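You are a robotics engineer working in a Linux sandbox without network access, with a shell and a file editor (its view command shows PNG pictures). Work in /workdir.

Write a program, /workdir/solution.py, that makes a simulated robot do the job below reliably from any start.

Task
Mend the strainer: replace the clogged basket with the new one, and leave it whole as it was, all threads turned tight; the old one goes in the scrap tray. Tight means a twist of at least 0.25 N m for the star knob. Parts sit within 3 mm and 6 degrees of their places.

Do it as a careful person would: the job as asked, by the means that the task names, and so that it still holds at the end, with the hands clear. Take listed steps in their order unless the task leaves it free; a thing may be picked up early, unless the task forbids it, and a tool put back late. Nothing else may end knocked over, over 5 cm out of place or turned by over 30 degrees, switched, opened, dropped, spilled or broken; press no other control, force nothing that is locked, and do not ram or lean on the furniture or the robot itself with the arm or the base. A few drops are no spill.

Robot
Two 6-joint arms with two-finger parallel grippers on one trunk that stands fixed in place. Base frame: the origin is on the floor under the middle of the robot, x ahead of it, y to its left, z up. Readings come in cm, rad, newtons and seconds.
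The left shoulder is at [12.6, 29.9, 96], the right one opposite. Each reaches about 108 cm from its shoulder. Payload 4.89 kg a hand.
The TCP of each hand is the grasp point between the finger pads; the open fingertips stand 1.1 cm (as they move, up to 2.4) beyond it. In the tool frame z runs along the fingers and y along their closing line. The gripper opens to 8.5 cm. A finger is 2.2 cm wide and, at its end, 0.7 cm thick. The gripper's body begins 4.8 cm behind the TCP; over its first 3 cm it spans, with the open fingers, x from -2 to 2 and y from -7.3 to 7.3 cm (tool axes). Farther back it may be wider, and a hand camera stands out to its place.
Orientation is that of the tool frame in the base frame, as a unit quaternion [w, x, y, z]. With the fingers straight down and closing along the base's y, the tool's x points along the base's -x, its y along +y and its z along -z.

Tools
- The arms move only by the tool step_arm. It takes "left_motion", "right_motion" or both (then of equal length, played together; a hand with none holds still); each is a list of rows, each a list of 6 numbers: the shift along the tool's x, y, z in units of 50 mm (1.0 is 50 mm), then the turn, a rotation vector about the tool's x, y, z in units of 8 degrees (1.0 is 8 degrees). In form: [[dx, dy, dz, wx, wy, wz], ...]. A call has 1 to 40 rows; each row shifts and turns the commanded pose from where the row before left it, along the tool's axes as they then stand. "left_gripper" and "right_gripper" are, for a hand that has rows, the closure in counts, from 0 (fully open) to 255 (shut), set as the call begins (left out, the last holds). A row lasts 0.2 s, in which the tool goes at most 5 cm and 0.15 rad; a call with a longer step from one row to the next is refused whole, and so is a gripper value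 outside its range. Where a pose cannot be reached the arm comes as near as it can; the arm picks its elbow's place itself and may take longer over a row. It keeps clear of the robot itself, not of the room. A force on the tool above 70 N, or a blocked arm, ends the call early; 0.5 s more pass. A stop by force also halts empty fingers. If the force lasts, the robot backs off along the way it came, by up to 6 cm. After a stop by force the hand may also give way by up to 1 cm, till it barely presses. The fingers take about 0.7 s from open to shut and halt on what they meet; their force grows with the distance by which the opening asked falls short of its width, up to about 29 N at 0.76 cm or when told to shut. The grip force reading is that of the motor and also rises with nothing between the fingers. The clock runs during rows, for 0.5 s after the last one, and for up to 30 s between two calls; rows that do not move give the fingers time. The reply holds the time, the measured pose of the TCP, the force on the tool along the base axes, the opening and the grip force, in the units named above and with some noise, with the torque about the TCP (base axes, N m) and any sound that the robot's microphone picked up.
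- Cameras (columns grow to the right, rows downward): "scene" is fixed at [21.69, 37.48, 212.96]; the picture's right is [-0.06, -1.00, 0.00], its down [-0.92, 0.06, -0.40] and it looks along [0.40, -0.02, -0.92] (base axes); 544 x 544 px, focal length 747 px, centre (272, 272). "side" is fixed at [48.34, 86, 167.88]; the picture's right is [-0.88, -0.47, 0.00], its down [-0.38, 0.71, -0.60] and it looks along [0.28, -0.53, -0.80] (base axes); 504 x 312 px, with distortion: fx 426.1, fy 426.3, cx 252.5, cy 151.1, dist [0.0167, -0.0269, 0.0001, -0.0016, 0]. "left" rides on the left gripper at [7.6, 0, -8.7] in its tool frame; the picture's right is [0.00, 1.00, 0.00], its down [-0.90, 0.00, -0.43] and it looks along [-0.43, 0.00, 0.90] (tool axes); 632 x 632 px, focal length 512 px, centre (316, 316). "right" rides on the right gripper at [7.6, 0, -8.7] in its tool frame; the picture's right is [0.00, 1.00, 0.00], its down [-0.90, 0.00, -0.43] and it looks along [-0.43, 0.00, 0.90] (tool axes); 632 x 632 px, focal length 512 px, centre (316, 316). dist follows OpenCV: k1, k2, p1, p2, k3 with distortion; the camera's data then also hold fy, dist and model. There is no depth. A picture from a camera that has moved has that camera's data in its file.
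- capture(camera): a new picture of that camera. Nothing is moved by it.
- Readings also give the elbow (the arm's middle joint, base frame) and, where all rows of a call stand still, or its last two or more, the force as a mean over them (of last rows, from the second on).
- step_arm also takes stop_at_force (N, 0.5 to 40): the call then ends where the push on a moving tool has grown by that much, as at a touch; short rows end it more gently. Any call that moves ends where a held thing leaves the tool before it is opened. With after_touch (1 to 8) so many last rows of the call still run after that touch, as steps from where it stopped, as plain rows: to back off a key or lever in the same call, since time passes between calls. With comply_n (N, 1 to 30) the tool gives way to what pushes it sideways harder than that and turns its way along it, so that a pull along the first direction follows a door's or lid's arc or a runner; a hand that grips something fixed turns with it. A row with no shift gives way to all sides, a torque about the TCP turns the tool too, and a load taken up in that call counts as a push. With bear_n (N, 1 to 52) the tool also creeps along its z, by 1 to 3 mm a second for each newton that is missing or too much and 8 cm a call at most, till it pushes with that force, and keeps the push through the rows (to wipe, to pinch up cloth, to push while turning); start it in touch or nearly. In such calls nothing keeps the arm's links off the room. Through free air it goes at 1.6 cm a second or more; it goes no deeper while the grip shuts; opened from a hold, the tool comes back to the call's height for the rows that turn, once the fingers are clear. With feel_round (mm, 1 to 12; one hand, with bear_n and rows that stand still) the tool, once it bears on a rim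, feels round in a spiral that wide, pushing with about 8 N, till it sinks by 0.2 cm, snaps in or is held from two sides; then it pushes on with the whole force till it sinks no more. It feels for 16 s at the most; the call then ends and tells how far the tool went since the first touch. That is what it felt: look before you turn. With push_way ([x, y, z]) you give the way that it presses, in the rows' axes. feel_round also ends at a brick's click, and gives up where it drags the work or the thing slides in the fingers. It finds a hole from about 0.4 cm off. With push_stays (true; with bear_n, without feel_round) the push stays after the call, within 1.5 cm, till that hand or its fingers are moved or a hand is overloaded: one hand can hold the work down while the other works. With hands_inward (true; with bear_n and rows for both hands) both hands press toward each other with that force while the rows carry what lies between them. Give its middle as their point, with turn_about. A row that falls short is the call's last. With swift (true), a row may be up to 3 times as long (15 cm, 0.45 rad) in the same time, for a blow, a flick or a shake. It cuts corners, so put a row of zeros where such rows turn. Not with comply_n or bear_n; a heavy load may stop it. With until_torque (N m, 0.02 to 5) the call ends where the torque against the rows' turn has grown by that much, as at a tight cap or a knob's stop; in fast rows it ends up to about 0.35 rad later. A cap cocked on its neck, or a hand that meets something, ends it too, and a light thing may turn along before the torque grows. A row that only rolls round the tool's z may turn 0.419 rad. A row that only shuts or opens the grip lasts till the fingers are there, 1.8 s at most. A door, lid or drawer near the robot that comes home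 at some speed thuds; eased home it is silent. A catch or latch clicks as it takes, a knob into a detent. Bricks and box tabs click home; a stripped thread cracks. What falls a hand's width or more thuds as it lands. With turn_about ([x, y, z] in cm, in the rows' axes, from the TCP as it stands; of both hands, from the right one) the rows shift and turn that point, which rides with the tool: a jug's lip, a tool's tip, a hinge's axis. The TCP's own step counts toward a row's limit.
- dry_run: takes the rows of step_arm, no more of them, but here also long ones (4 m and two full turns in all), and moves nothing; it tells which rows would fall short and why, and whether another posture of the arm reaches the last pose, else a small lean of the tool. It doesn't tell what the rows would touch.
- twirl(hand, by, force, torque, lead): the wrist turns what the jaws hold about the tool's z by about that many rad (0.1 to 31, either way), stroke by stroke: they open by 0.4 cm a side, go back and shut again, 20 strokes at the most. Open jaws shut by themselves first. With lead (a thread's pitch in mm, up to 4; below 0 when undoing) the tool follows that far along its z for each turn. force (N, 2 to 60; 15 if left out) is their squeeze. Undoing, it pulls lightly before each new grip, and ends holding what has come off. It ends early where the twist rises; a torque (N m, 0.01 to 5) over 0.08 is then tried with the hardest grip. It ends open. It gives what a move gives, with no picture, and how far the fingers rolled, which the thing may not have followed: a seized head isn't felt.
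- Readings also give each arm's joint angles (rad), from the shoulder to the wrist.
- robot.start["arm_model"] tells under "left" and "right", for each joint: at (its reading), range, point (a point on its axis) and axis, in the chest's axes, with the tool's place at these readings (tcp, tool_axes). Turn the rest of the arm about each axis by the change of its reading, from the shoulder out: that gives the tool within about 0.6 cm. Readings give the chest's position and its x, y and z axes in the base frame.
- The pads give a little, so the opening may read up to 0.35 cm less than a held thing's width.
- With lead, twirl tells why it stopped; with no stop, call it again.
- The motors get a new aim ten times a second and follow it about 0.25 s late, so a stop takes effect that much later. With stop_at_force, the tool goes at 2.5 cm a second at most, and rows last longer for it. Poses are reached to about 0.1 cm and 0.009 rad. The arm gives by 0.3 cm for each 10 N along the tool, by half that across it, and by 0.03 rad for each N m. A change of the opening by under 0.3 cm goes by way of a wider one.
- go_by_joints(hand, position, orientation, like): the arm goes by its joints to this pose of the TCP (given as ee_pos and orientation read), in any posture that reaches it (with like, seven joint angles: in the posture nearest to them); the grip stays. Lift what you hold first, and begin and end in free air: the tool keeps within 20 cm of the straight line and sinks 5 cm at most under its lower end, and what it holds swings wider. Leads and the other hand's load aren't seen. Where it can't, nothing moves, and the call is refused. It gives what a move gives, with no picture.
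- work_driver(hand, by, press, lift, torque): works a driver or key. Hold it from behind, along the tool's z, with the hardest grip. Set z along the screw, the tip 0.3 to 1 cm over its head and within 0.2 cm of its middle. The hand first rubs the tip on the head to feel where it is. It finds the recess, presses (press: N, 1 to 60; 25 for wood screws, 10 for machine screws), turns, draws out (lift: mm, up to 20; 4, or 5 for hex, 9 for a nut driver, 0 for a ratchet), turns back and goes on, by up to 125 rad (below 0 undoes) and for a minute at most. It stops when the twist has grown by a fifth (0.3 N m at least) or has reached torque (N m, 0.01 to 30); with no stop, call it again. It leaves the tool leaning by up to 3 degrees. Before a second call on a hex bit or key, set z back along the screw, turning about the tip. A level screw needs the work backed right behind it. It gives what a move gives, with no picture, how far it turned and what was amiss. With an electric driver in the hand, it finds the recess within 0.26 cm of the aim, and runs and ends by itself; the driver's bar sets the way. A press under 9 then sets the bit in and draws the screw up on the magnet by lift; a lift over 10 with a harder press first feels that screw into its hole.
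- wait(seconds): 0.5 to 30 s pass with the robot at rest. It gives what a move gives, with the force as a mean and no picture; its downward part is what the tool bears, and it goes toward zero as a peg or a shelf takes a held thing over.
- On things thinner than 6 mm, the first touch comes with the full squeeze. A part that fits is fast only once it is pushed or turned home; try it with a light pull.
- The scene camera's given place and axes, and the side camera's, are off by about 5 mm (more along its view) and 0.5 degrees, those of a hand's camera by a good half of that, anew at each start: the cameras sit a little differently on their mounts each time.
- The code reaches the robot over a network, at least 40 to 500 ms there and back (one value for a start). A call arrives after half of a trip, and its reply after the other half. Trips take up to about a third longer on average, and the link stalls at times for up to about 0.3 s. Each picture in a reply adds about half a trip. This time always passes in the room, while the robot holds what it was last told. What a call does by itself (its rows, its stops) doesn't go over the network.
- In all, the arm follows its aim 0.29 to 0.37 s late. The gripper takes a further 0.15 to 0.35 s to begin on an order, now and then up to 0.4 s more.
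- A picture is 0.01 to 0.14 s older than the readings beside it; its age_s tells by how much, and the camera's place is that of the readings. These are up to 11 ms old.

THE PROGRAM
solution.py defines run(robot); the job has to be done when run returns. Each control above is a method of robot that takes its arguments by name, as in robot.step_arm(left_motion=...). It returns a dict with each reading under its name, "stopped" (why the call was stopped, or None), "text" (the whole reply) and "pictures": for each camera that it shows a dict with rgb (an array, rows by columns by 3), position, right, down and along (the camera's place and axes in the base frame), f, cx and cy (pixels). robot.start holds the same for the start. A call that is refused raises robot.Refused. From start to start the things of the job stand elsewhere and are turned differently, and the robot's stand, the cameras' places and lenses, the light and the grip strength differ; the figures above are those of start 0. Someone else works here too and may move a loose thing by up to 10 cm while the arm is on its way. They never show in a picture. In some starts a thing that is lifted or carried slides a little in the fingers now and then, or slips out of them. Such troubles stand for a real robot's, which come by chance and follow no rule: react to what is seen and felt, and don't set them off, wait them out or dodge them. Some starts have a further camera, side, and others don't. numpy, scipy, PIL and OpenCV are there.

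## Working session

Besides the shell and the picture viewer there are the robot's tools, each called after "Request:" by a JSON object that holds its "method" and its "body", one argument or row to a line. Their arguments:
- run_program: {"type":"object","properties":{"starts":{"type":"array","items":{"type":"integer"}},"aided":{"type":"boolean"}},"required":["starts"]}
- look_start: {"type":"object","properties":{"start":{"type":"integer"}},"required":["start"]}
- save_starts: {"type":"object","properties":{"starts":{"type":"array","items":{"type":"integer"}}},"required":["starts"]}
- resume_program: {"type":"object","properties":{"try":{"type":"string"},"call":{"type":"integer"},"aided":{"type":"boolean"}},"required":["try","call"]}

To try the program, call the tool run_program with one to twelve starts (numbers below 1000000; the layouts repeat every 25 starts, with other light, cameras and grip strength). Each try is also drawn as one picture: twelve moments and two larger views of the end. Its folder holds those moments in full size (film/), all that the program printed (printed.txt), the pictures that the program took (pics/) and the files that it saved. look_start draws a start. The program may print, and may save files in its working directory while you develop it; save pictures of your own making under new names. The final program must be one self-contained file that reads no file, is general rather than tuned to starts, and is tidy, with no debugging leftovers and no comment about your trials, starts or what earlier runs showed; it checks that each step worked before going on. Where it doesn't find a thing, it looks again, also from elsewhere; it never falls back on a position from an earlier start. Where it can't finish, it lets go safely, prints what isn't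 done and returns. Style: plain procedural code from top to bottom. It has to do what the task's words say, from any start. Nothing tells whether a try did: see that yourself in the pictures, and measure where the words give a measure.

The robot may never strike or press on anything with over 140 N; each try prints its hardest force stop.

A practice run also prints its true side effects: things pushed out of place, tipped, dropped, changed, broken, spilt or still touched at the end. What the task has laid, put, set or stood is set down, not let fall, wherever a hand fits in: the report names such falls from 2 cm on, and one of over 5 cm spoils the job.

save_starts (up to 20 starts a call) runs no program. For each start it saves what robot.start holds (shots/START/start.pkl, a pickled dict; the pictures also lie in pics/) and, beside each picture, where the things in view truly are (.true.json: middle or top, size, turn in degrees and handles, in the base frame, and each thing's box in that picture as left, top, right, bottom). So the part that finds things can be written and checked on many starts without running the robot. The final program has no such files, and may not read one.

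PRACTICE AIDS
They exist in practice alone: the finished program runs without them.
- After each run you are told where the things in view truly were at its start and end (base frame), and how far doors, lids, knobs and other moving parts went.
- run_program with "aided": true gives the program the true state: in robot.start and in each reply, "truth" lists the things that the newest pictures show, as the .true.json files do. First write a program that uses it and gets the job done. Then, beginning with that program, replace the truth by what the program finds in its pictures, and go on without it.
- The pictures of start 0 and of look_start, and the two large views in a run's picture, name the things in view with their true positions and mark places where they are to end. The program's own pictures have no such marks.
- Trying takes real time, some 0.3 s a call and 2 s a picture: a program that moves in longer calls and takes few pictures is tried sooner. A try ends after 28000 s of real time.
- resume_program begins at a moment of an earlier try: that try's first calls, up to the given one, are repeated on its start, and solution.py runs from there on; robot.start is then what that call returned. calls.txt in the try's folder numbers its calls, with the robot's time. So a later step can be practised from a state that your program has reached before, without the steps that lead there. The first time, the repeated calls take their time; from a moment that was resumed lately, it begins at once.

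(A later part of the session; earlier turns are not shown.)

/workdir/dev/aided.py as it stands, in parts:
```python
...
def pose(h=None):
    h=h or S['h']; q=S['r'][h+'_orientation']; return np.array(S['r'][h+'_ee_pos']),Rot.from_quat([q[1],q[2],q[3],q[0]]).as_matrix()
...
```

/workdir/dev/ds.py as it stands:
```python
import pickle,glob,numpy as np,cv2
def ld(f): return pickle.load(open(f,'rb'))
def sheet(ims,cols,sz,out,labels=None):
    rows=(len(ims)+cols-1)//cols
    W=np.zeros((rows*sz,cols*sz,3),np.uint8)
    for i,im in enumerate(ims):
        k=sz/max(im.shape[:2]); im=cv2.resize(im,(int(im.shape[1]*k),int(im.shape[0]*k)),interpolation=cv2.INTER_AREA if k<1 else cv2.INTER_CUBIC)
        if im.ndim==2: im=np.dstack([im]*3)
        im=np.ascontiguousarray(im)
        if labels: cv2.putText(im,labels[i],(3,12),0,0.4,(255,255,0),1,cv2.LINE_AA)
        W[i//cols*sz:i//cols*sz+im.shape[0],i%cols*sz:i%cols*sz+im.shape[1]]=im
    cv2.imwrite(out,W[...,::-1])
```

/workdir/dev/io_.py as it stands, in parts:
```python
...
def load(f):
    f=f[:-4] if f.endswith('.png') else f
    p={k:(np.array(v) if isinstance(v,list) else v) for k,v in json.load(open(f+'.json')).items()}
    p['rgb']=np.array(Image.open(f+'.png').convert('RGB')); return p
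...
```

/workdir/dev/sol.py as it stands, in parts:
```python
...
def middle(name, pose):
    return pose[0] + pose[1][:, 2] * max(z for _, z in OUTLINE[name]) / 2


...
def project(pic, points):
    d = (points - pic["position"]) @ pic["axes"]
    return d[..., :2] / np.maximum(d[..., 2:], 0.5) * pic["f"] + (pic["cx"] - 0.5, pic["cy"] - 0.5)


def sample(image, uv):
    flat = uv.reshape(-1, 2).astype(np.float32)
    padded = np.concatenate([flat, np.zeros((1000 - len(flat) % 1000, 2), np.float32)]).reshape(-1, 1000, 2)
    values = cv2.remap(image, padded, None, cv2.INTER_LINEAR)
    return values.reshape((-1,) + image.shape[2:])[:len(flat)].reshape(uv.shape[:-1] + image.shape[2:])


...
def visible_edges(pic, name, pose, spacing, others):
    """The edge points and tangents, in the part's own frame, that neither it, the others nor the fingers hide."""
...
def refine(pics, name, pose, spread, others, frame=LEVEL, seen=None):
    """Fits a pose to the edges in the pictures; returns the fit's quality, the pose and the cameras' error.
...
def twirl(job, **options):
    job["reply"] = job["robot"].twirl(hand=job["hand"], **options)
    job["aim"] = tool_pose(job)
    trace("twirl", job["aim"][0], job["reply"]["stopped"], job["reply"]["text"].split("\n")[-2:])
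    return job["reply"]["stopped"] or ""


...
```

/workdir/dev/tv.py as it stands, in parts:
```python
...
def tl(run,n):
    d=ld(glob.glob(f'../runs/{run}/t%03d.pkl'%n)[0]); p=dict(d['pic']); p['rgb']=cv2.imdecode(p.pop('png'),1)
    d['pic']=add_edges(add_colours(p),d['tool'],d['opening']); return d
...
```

View /tmp/v/a.png

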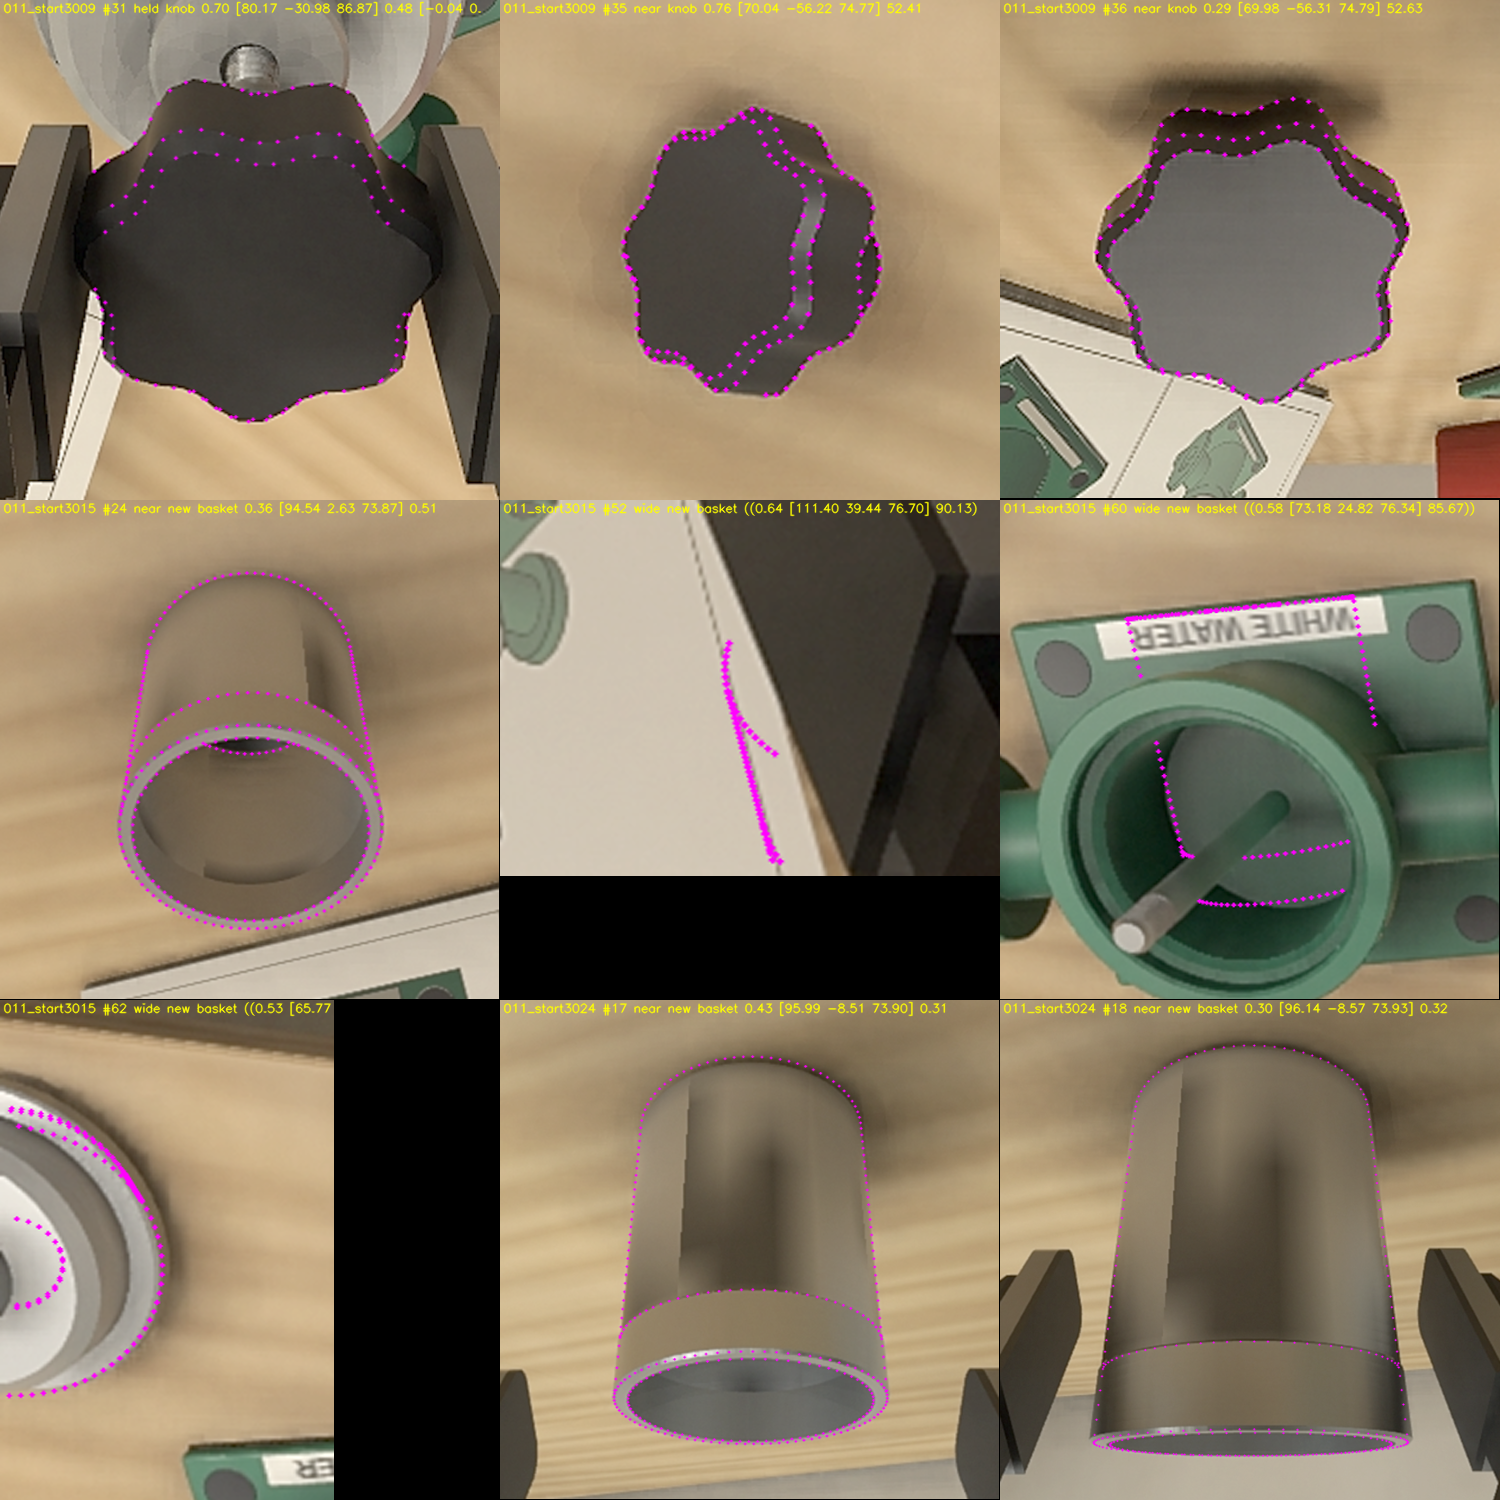

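```bash
cd /workdir/runs; for d in 010_start1 011_*; do grep -A3 "held knob" $d/trace.txt | tail -4 >/dev/null; tac $d/trace.txt | sed -n '1,/held knob/p' | tac | grep -E "held|lined|touch|twirl|near knob" | head -5 | cut -c7-75 | tr '\n' '|'; echo; done
cat > /workdir/solution.py <<'EOF'
import numpy as np, cv2
def show(tag, r):
    t=[x for x in r.get("truth",[]) if x["name"]=="star knob"]
    print(tag, r.get("right_ee_pos"), r.get("right_force"), r.get("right_torque"), r.get("right_opening"), r.get("right_joint angles",[0])[-1], r.get("stopped"), [(x["centre"],x.get("tilt"),x["yaw"]) for x in t])
def run(robot):
    show("start", robot.start)
    show("pic", robot.capture(camera="right"))
    r=robot.twirl(hand="right", by=2.0, lead=1.25, force=20, torque=0.5); show("tw", r); print(r["text"][-200:])
    show("pic", robot.capture(camera="right"))
    r=robot.twirl(hand="right", by=2.6, lead=1.25, force=20, torque=0.5); show("tw", r); print(r["text"][-200:])
    show("pic", robot.capture(camera="right"))
    r=robot.twirl(hand="right", by=2.6, lead=1.25, force=20, torque=0.5); show("tw", r); print(r["text"][-200:])
    show("pic", robot.capture(camera="right"))
EOF
```

```text
held knob 0.68 [80.33 33.03 86.74] 0.26 [-0.00 -0.00 3.16] #39|lined [-0.04 -0.01 0.08]|touch -0.00 [-0.05 0.03 -1.15] (0.50 0.20 1.00)|twirl [80.28 33.02 88.26] None (fingers rolled: 18.326 strokes: 7)|near knob 0.71 [80.39 32.94 84.93] 0.21 #40|
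held knob 0.69 [75.26 34.21 86.71] 0.64 [-0.03 0.03 3.08] #36|lined [-0.08 -0.06 -0.06]|touch -0.01 [-0.04 0.02 -1.16] (0.30 0.20 0.30)|twirl [75.20 34.19 88.00] None (fingers rolled: 18.326 strokes: 7)|near knob 0.73 [75.40 34.22 84.89] 0.10 #37|
held knob 0.73 [84.62 28.34 86.69] 0.23 [-0.04 -0.02 3.16] #35|lined [0.01 0.03 0.03]|touch -0.02 [-0.04 0.05 -1.16] (-0.40 -0.40 0.50)|twirl [84.53 28.35 88.27] None (fingers rolled: 18.326 strokes: 7)|near knob 0.76 [84.68 28.31 84.90] 0.12 #36|
held knob 0.66 [80.38 21.16 86.77] 0.15 [-0.04 0.08 3.20] #35|lined [-0.04 0.01 0.06]|touch -0.01 [-0.04 0.00 -1.16] (-0.10 -0.90 0.40)|twirl [80.50 21.04 88.24] None (fingers rolled: 18.326 strokes: 7)|near knob 0.74 [80.48 21.17 84.92] 0.10 #36|
held knob 0.71 [89.78 31.85 86.82] 0.41 [0.01 0.09 3.12] #39|lined [-0.03 0.01 -0.05]|touch -0.01 [-0.06 0.01 -1.16] (1.00 -0.50 0.60)|twirl [89.75 31.72 88.19] None (fingers rolled: 18.326 strokes: 7)|near knob 0.73 [89.77 31.79 84.92] 0.18 #40|
held knob 0.70 [80.17 -30.98 86.87] 0.48 [-0.04 0.06 3.12] #31|lined [-0.00 0.01 0.04]|touch 0.01 [-0.06 -0.01 -1.13] (-1.40 3.10 -3.60)|twirl [80.08 -31.16 88.64] the grip shut on nothing (strokes: 2 stopp|near knob 0.00 [79.84 -30.99 83.79] 0.03 #32|
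held knob 0.70 [84.77 -22.29 86.75] 0.21 [0.07 -0.07 3.16] #31|lined [-0.02 -0.02 0.08]|touch 0.01 [-0.04 -0.02 -1.13] (0.10 -0.30 0.30)|twirl [84.85 -22.13 88.27] None (fingers rolled: 18.326 strokes: 7)|near knob 0.75 [84.89 -22.01 84.99] 0.18 #32|
held knob 0.70 [73.06 6.22 82.72] 1.00 [-0.10 -0.00 3.58] #4|near knob 0.77 [73.02 6.29 73.99] 0.22 #5|held lid 0.81 [68.58 13.93 82.91] 0.37 [-0.06 -0.05 5.85] #9|slip old basket [78.33 25.18 88.61] 0.00 stopped in row 14 (left hand|held old basket 0.59 [80.30 50.39 83.46] 0.12 [-0.11 -0.09 7.34] #18|
held knob 0.69 [91.70 31.44 86.68] 0.78 [-0.02 0.13 3.47] #32|lined [0.01 -0.04 -0.02]|touch 0.19 [0.08 -0.04 -0.95] (-1.30 1.00 0.90)|twirl [91.70 31.16 88.78] None (fingers rolled: 18.326 strokes: 7)|near knob 0.72 [91.73 31.23 85.03] 0.06 #33|
held knob 0.63 [92.45 29.15 86.64] 0.30 [-0.02 0.03 3.17] #43|lined [-0.02 -0.03 0.02]|touch -0.00 [-0.01 0.02 -1.15] (-0.40 0.30 0.20)|twirl [92.52 29.11 88.15] None (fingers rolled: 18.326 strokes: 7)|near knob 0.71 [92.47 29.14 84.85] 0.03 #44|
held knob 0.66 [89.65 23.89 86.57] 0.64 [0.03 0.03 3.12] #31|lined [0.01 0.04 0.06]|touch 0.00 [-0.00 -0.02 -1.14] (-0.40 -0.40 -0.40)|twirl [89.79 23.67 87.97] None (fingers rolled: 18.326 strokes: 7)|near knob 0.70 [89.80 23.85 84.87] 0.19 #32|
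held knob 0.70 [90.62 22.57 86.70] 0.42 [-0.06 -0.04 3.08] #31|lined [-0.06 -0.07 -0.00]|touch -0.03 [-0.00 0.00 -1.17] (-0.20 0.40 0.30)|twirl [90.38 22.57 88.14] None (fingers rolled: 18.326 strokes: 7)|near knob 0.75 [90.57 22.54 84.93] 0.12 #32|
held knob 0.70 [85.75 13.50 86.56] 0.24 [-0.10 -0.12 3.11] #50|lined [-0.02 -0.04 -0.05]|touch -0.04 [-0.05 0.02 -1.19] (-0.60 -0.60 0.60)|twirl [85.77 13.77 88.11] None (fingers rolled: 18.326 strokes: 7)|near knob 0.75 [85.82 13.71 84.89] 0.02 #51|
```

Request:
{"method": "resume_program", "body": {
  "try": "011_start3009",
  "call": 136,
  "aided": true
}}

```text
start 3009: the program ran to its end; ended at 459 s after 7 calls; force stops 0; side effects: none; picture: runs/012_start3009/film.png
truly, at the start (base frame, cm): strainer housing middle [80.1, -31.0, 79.8], turned -157.0 degrees; basket middle [63.4, -36.1, 77.4], turned -106.0 degrees; strainer lid middle [80.1, -31.0, 82.1], turned -157.0 degrees; star knob middle [80.1, -31.0, 86.0], turned -157.0 degrees; scrap top [94.3, -14.4, 74.4], turned -169.0 degrees; leaflet middle [91.2, -57.5, 87.3], turned -121.0 degrees
truly, at the end (base frame, cm): strainer housing middle [80.1, -31.0, 79.8], turned -157.0 degrees; basket middle [80.2, -31.1, 78.7], turned -100.0 degrees; strainer lid middle [80.1, -31.1, 82.1], turned -153.0 degrees; star knob middle [64.5, -82.9, 76.2], turned 72.0 degrees; clogged basket middle [94.3, -14.3, 77.8], turned -145.0 degrees; scrap top [94.3, -14.4, 74.4], turned -169.0 degrees; scrap tray middle [94.3, -14.4, 76.0], turned -169.0 degrees; leaflet middle [91.2, -57.5, 87.3], turned -121.0 degrees
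start [79.97, -31.0, 88.51] [-1.7, 3.2, -2.7] [-0.11, -0.02, 0.06] 4.32 0.007 stopped in row 7 (right hand): the force on the tool changed by as much as was asked; the commanded pose now lies on the row's line, as far along as the tool got [([80.1, -31.0, 86.7], 0, -158.0)]
pic None None None None 0 None [([80.1, -31.0, 86.7], 0, -158.0)]
tw [80.08, -31.21, 88.96] [-0.6, 0.0, -0.1] [-0.02, 0.01, 0.0] 6.36 2.0 None [([66.6, -76.7, 76.2], 90, -108.0)]
1.953, 1.583, 2.0]
right_elbow: [33.51, -42.34, 128.2]
chest position: [-0.01, 0.02, 95.99]
chest axes: [[1.0, 0.0, 0.0], [0.0, 1.0, 0.0], [0.0, 0.0, 1.0]]
heard: thud
fingers rolled: 2.007
strokes: 2
pic None None None None 0 None [([66.4, -77.2, 76.2], 90, -108.0)]
tw [80.08, -31.21, 88.96] [-0.7, 0.0, 0.0] [0.01, 0.04, 0.01] 0.03 2.0 the jaws are shut, and hold nothing [([64.5, -82.9, 76.2], 90, 72.0)]
 [33.51, -42.34, 128.2]
chest position: [-0.01, 0.02, 95.99]
chest axes: [[1.0, 0.0, 0.0], [0.0, 1.0, 0.0], [0.0, 0.0, 1.0]]
fingers rolled: 0.0
strokes: 0
stopped: the jaws are shut, and hold nothing
pic None None None None 0 None [([64.5, -82.9, 76.2], 90, 72.0)]
tw [80.08, -31.21, 88.96] [-0.4, 0.8, 0.8] [0.01, 0.01, -0.01] 0.03 2.0 the jaws are shut, and hold nothing [([64.5, -82.9, 76.2], 90, 72.0)]
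 [33.51, -42.34, 128.2]
chest position: [-0.01, 0.02, 95.99]
chest axes: [[1.0, 0.0, 0.0], [0.0, 1.0, 0.0], [0.0, 0.0, 1.0]]
fingers rolled: 0.0
strokes: 0
stopped: the jaws are shut, and hold nothing
pic None None None None 0 None [([64.5, -82.9, 76.2], 90, 72.0)]
```

```bash
cat > /workdir/solution.py <<'EOF'
import numpy as np, cv2
def run(robot):
    def show(tag, r):
        p=robot.capture(camera="right")
        t=[x for x in p.get("truth",[]) if x["name"]=="star knob"]
        print(tag, r.get("right_ee_pos"), r.get("right_force"), r.get("right_torque"), r.get("right_opening"), r.get("right_joint angles",[0])[-1], (r.get("stopped") or "")[:70], [(x["centre"],x.get("tilt"),x["yaw"]) for x in t], [l for l in r["text"].split("\n") if "heard" in l])
    show("wait", robot.wait(seconds=1))
    for k in range(6):
        show("turn", robot.step_arm(right_motion=[[0,0,0,0,0,1.5]]*2+[[0]*6]*3))
    show("pull", robot.step_arm(right_motion=[[0,0,-0.02,0,0,0]]*6, stop_at_force=4))
    show("wait", robot.wait(seconds=1))
EOF
```

```text
(no output)
```

Request:
{"method": "resume_program", "body": {
  "try": "011_start3009",
  "call": 136,
  "aided": true
}}

```text
start 3009: the program ran to its end; ended at 461 s after 18 calls; force stops 0; side effects: ps knob is still touched; picture: runs/013_start3009/film.png
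truly, at the start (base frame, cm): strainer housing middle [80.1, -31.0, 79.8], turned -157.0 degrees; basket middle [63.4, -36.1, 77.4], turned -106.0 degrees; strainer lid middle [80.1, -31.0, 82.1], turned -157.0 degrees; star knob middle [80.1, -31.0, 86.0], turned -157.0 degrees; scrap top [94.3, -14.4, 74.4], turned -169.0 degrees; leaflet middle [91.2, -57.5, 87.3], turned -121.0 degrees
truly, at the end (base frame, cm): strainer housing middle [80.1, -31.0, 79.8], turned -157.0 degrees; strainer lid middle [80.1, -31.1, 82.1], turned -153.0 degrees; star knob middle [79.9, -31.2, 87.6], turned 57.0 degrees; clogged basket middle [94.3, -14.3, 77.8], turned -145.0 degrees; scrap top [94.3, -14.4, 74.4], turned -169.0 degrees; scrap tray middle [94.3, -14.4, 76.0], turned -169.0 degrees; leaflet middle [91.2, -57.5, 87.3], turned -121.0 degrees
wait [80.02, -31.05, 88.66] [-0.2, 0.8, -1.1] [0.03, 0.01, 0.01] 4.32 0.005  [([80.2, -31.1, 86.9], 0, -158.0)] []
turn [79.98, -30.99, 88.65] [-0.1, -0.4, -0.1] [0.01, 0.01, 0.0] 4.32 0.421  [([80.1, -31.1, 86.9], 0, 179.0)] []
turn [80.0, -31.0, 88.75] [-0.5, -0.3, 0.3] [-0.01, -0.01, -0.03] 4.25 0.834  [([80.1, -31.1, 87.0], 1, 153.0)] []
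turn [80.03, -31.02, 88.78] [1.2, 0.8, 2.8] [0.03, -0.04, 0.01] 4.25 1.253  [([80.1, -31.2, 87.0], 1, 129.0)] []
turn [80.03, -30.97, 88.78] [1.4, 0.9, 2.5] [0.05, -0.02, -0.02] 4.25 1.677  [([80.0, -31.1, 87.0], 0, 105.0)] []
turn [80.07, -31.05, 88.81] [1.9, 2.6, 0.6] [0.09, -0.06, 0.02] 4.25 2.093  [([80.0, -31.2, 87.1], 1, 81.0)] []
turn [80.07, -31.04, 88.81] [1.6, 2.1, 3.2] [0.1, -0.03, 0.02] 4.25 2.517  [([79.9, -31.1, 87.1], 1, 57.0)] []
pull [80.05, -31.09, 89.34] [-0.2, 0.2, -0.8] [0.01, 0.02, -0.01] 4.25 2.513  [([79.9, -31.2, 87.6], 1, 57.0)] []
wait [80.05, -31.09, 89.34] [0.0, 0.0, -0.7] [0.01, 0.01, -0.01] 4.25 2.513  [([79.9, -31.2, 87.6], 1, 57.0)] []
```

```bash
cd /workdir/runs; grep -B2 twirl 011_start3012/calls.txt | tail -12; sed -n '/== knob housing/,$p' 011_start3012/trace.txt | cut -c1-150
cat > /workdir/solution.py <<'EOF'
import numpy as np, cv2
def run(robot):
    def show(tag, r):
        p=robot.capture(camera="right")
        t=[x for x in p.get("truth",[]) if x["name"]=="star knob"]
        print(tag, r.get("right_ee_pos"), r.get("right_force"), r.get("right_torque"), r.get("right_opening"), r.get("right_joint angles",[0])[-1], (r.get("stopped") or "")[:70], [(x["centre"],x.get("tilt"),x["yaw"]) for x in t], [l for l in r["text"].split("\n") if "heard" in l])
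    show("start", robot.start)
    show("wait", robot.wait(seconds=1))
    for k in range(3):
        show("turn", robot.step_arm(right_motion=[[0,0,0,0,0,1.5]]*4+[[0]*6]*3))
    show("pull", robot.step_arm(right_motion=[[0,0,-0.02,0,0,0]]*6, stop_at_force=4))
    show("wait", robot.wait(seconds=1))
EOF
```

```text
23 180.7 s twirl
24 246.8 s twirl
--
139 478.2 s step_arm
140 480.4 s step_arm
141 549.6 s twirl
142 549.8 s capture
143 551.5 s step_arm
144 621.6 s twirl
145 621.8 s capture
146 623.5 s step_arm
147 660.7 s twirl
  453 == knob housing
  457 near knob 0.77 [78.77 -40.32 74.10] 0.13 #28
  457 grasp knob [78.77 -40.31 77.22] tilt 0.00 width 4.35 6.35
  460 near knob 0.73 [78.73 -40.31 74.09] 0.14 #29
  464 near knob 0.73 [78.76 -40.33 74.01] 0.09 #30
  476 held knob 0.70 [84.77 -22.29 86.75] 0.21 [0.07 -0.07 3.16] #31
  476 housing 0.75 [-0.03 -0.00 0.00]
  478 lined [-0.02 -0.02 0.08]
  480 touch 0.01 [-0.04 -0.02 -1.13] (0.10 -0.30 0.30)
  550 twirl [84.85 -22.13 88.27] None (fingers rolled: 18.326 strokes: 7)
  550 near knob 0.75 [84.89 -22.01 84.99] 0.18 #32
  622 twirl [84.83 -22.03 87.93] None (fingers rolled: 15.708 strokes: 6)
  622 near knob 0.73 [84.87 -22.01 84.67] 0.25 #33
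  661 twirl [84.78 -22.07 87.79] the twist at the wrist rose to the torque asked for (strokes: 4 stopped: the twist at the wrist rose to the torque as
  664 near knob 0.75 [84.73 -22.18 84.64] 0.10 #34
  664 == old basket tray
  670 near old basket 0.71 [98.43 -4.96 74.30] 1.34 #35
```

Request:
{"method": "resume_program", "body": {
  "try": "011_start3012",
  "call": 140,
  "aided": true
}}

```text
start 3012: the program ran to its end; ended at 494 s after 13 calls; force stops 0; side effects: ps knob is still touched; picture: runs/014_start3012/film.png
truly, at the start (base frame, cm): strainer housing middle [84.8, -22.1, 79.8], turned -129.0 degrees; basket middle [69.1, -27.9, 77.4], turned 59.0 degrees; strainer lid middle [84.8, -22.1, 82.1], turned -129.0 degrees; star knob middle [84.8, -22.1, 86.0], turned -129.0 degrees; scrap top [98.3, -4.9, 74.4], turned -114.0 degrees
truly, at the end (base frame, cm): strainer housing middle [84.8, -22.1, 79.8], turned -129.0 degrees; basket middle [84.8, -22.1, 78.7], turned 63.0 degrees; strainer lid middle [84.9, -22.1, 82.1], turned -129.0 degrees; star knob middle [84.8, -22.1, 86.7], turned 87.0 degrees; clogged basket middle [98.3, -4.9, 77.8], turned -119.0 degrees; scrap top [98.3, -4.9, 74.4], turned -114.0 degrees; scrap tray middle [98.3, -4.9, 76.0], turned -114.0 degrees; leaflet middle [96.3, -51.5, 87.3], turned -145.0 degrees
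start [84.73, -22.07, 88.48] [-0.4, 0.1, 0.1] [0.02, 0.04, -0.02] 4.32 -0.005 stopped in row 8 (right hand): the force on the tool changed by as muc [([84.8, -22.1, 86.7], 0, -129.0)] []
wait [84.73, -22.07, 88.48] [0.4, 0.9, 0.7] [0.0, 0.02, -0.02] 4.32 -0.005  [([84.8, -22.1, 86.7], 0, -129.0)] []
turn [84.75, -22.03, 88.46] [-3.9, 1.0, -1.6] [-0.01, -0.08, 0.05] 4.32 0.834  [([84.8, -22.1, 86.7], 0, -177.0)] []
turn [84.77, -22.02, 88.44] [1.6, 0.8, -0.4] [-0.22, 0.19, -0.01] 4.32 1.67  [([84.8, -22.1, 86.7], 0, 135.0)] []
turn [84.83, -22.03, 88.44] [0.6, 0.3, -3.5] [-0.32, 0.09, -0.01] 4.32 2.513  [([84.8, -22.1, 86.7], 0, 87.0)] []
pull [84.83, -22.03, 88.44] [0.5, 1.1, -2.0] [-0.01, 0.02, 0.0] 4.32 2.513 stopped in row 4 (right hand): the force on the tool changed by as muc [([84.8, -22.1, 86.7], 0, 87.0)] []
wait [84.83, -22.03, 88.44] [1.2, 3.0, -0.2] [0.0, 0.01, -0.02] 4.32 2.512  [([84.8, -22.1, 86.7], 0, 87.0)] []
```

```bash
cat > /workdir/solution.py <<'EOF'
import numpy as np, cv2
def run(robot):
    def show(tag, r):
        p=robot.capture(camera="right")
        t=[x for x in p.get("truth",[]) if x["name"]=="star knob"]
        print(tag, r.get("right_ee_pos"), r.get("right_force"), r.get("right_torque"), r.get("right_opening"), r.get("right_joint angles",[0])[-1], (r.get("stopped") or "")[:70], [(x["centre"],x.get("tilt"),x["yaw"]) for x in t], [l for l in r["text"].split("\n") if "heard" in l])
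    show("bear", robot.step_arm(right_motion=[[0]*6]*4, bear_n=5))
    for k in range(3):
        show("turn", robot.step_arm(right_motion=[[0,0,0,0,0,1.0]]*6+[[0]*6]*2, bear_n=5))
    show("pull", robot.step_arm(right_motion=[[0,0,-0.02,0,0,0]]*8, stop_at_force=8))
    show("wait", robot.wait(seconds=1))
    show("tw", robot.twirl(hand="right", by=8, lead=1.25, force=20, torque=0.5))
EOF
```

```text
(no output)
```

Request:
{"method": "resume_program", "body": {
  "try": "011_start3009",
  "call": 136,
  "aided": true
}}

```text
start 3009: the program ran to its end; ended at 499 s after 14 calls; force stops 0; side effects: none; picture: runs/015_start3009/film.png
truly, at the start (base frame, cm): strainer housing middle [80.1, -31.0, 79.8], turned -157.0 degrees; basket middle [63.4, -36.1, 77.4], turned -106.0 degrees; strainer lid middle [80.1, -31.0, 82.1], turned -157.0 degrees; star knob middle [80.1, -31.0, 86.0], turned -157.0 degrees; scrap top [94.3, -14.4, 74.4], turned -169.0 degrees; leaflet middle [91.2, -57.5, 87.3], turned -121.0 degrees
truly, at the end (base frame, cm): strainer housing middle [80.1, -31.2, 79.8], turned -158.0 degrees; strainer lid middle [80.1, -31.2, 82.1], turned -154.0 degrees; star knob middle [80.1, -31.2, 86.5], turned -41.0 degrees; clogged basket middle [94.3, -14.3, 77.8], turned -145.0 degrees; scrap top [94.3, -14.4, 74.4], turned -169.0 degrees; scrap tray middle [94.3, -14.4, 76.0], turned -169.0 degrees; leaflet middle [91.2, -57.5, 87.3], turned -121.0 degrees
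bear [79.99, -31.03, 88.51] [-1.3, -0.2, 5.0] [-0.05, 0.06, 0.01] 4.32 0.007  [([80.2, -31.1, 86.7], 0, -158.0)] []
turn [80.03, -30.9, 88.49] [-0.4, 4.8, 6.5] [0.1, 0.31, 0.05] 4.32 0.838  [([80.1, -31.0, 86.7], 0, 155.0)] []
turn [80.16, -30.86, 88.46] [5.3, 6.0, 4.1] [0.07, 0.36, 0.02] 4.32 1.674  [([80.1, -31.0, 86.7], 0, 107.0)] []
turn [80.26, -30.96, 88.45] [6.0, 2.0, 5.4] [0.3, 0.11, 0.02] 4.32 2.508  [([80.1, -31.0, 86.7], 0, 59.0)] []
pull [80.21, -31.05, 88.44] [3.5, 1.8, 0.0] [0.25, 0.08, 0.06] 4.32 2.508 stopped in row 6 (right hand): the force on the tool changed by as muc [([80.1, -31.1, 86.7], 0, 59.0)] []
wait [80.2, -31.06, 88.44] [7.5, -1.0, -0.9] [0.39, 0.19, -0.01] 4.32 2.508  [([80.1, -31.1, 86.7], 0, 59.0)] []
tw [80.07, -31.11, 88.44] [0.0, 0.6, -0.6] [-0.01, 0.01, 0.0] 6.38 1.094  [([80.1, -31.2, 86.5], 0, -41.0)] []
```

```bash
cd /workdir/dev; cat > col2.py <<'EOF'
from tv import *
def rel(pic):
    rgb = cv2.GaussianBlur(pic["rgb"].astype(np.float32), (0, 0), 0.8) + 4
    channels = np.log([rgb[..., 0] / rgb[..., 1], rgb[..., 1] / rgb[..., 2], rgb.mean(2)])
    wood_tone = np.array([0.25, 0.39, 4.8])
    for tolerance in (0.15, 0.05, 0.05, 0.05):
        wood = (abs(channels[:2] - wood_tone[:2, None, None]) < tolerance).all(0) & (channels[2] > 4)
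        if wood.sum() > 500: wood_tone = np.median(channels[:, wood], axis=1)
    return np.float32(np.dstack(channels - wood_tone[:, None, None])),wood_tone
out=[]
for f in sorted(glob.glob('../runs/01[01]_*/t*.pkl')):
    run=f.split('/')[2]; i=int(f[-7:-4]); d0=ld(f)
    if not d0['show'] or d0['text'].startswith('wide') or (run=='010_start8' and i>18): continue
    d=tl(run,i); n,pose=d['show']; pic=d['pic']
    q=refine([pic],n,pose,(0.1,0.1,0.1,1,1,1,0),d['poses'])[0]
    R,wt=rel(pic); pts,_=visible_edges(pic,n,pose,0.35,d['poses']); alln=len(visible_edges(dict(pic,clear=np.ones_like(pic['clear'])),n,pose,0.35,{})[0])
    if not len(pts): continue
    uv=project(pic,0.25*middle(n,pose)+0.75*(pose[0]+pts@pose[1].T)); k=sample(pic['clear'],uv)>0.5
    out.append((run,i,n,d['text'][:4],q,sample(R,uv)[k],wt,len(pts),alln))
pickle.dump(out,open('/tmp/v/col.pkl','wb'))
EOF
time python col2.py; python - <<'EOF'
import pickle,numpy as np
O=pickle.load(open('/tmp/v/col.pkl','rb'))
for n in ('knob','lid','old basket','new basket'):
    S=[o for o in O if o[2]==n and o[4]>0.42 and len(o[5])]
    print(n,len(S),'edge q',np.percentile([o[4] for o in S],[0,2,50]).round(2),'vis frac',np.percentile([o[7]/o[8] for o in S],[0,2,50]).round(2),'n',np.percentile([o[7] for o in S],[0,2,50]))
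    for c,nm in enumerate(('red','yel','light')):
        print('   ',nm,' '.join('p%d[%.2f %.2f]'%(p,*np.percentile([np.percentile(o[5][:,c],p) for o in S],[0,100])) for p in (20,40,60,80)))
print([(o[0],o[1],o[2],round(o[4],2)) for o in O if o[4]<=0.5])
W=np.array([o[6] for o in O]); print(W.min(0),W.max(0))
EOF
```

```text
knob 175 edge q [0.63 0.66 0.73] vis frac [0.75 0.77 1.  ] n [56.   58.44 81.  ]
    red p20[-0.21 -0.12] p40[-0.20 -0.11] p60[-0.19 -0.10] p80[-0.18 -0.09]
    yel p20[-0.33 -0.25] p40[-0.33 -0.24] p60[-0.32 -0.22] p80[-0.31 -0.20]
    light p20[-1.68 -0.53] p40[-1.63 -0.43] p60[-1.53 -0.32] p80[-1.44 -0.27]
lid 159 edge q [0.59 0.6  0.72] vis frac [0.77 0.77 0.98] n [234. 236. 309.]
    red p20[-0.21 -0.16] p40[-0.20 -0.15] p60[-0.19 -0.14] p80[-0.18 -0.12]
    yel p20[-0.31 -0.26] p40[-0.31 -0.25] p60[-0.29 -0.24] p80[-0.28 -0.23]
    light p20[-0.58 -0.08] p40[-0.46 0.13] p60[-0.31 0.21] p80[-0.23 0.33]
old basket 86 edge q [0.53 0.55 0.67] vis frac [0.74 0.77 0.83] n [127.  130.1 165. ]
    red p20[-0.00 0.13] p40[0.03 0.21] p60[0.05 0.35] p80[0.05 0.85]
    yel p20[0.00 0.08] p40[0.03 0.11] p60[0.06 0.21] p80[0.08 0.27]
    light p20[-1.95 -0.88] p40[-1.50 -0.56] p60[-1.22 -0.31] p80[-0.74 -0.15]
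new basket 114 edge q [0.52 0.6  0.68] vis frac [0.61 0.65 1.  ] n [104.   110.38 177.  ]
    red p20[-0.23 -0.08] p40[-0.20 -0.03] p60[-0.20 -0.01] p80[-0.19 0.01]
    yel p20[-0.31 -0.13] p40[-0.30 -0.09] p60[-0.28 -0.04] p80[-0.26 0.00]
    light p20[-1.53 -0.47] p40[-1.06 -0.40] p60[-0.85 -0.14] p80[-0.60 -0.05]
[('011_start3002', 29, 'knob', np.float64(0.18)), ('011_start3002', 30, 'knob', np.float64(0.17)), ('011_start3004', 29, 'knob', np.float64(0.07)), ('011_start3004', 30, 'knob', np.float64(0.07)), ('011_start3009', 32, 'knob', np.float64(0.31)), ('011_start3015', 21, 'new basket', np.float64(0.18)), ('011_start3015', 22, 'new basket', np.float64(0.14)), ('011_start3015', 53, 'new basket', np.float64(0.13)), ('011_start3015', 61, 'new basket', np.float64(0.24)), ('011_start3015', 63, 'new basket', np.float64(0.2)), ('011_start3015', 64, 'new basket', np.float64(0.33))]
[0.13432193 0.27648026 4.4755816 ] [0.3154555  0.40492362 5.1071496 ]
real	1m14.679s
user	1m12.495s
sys	0m1.570s
```

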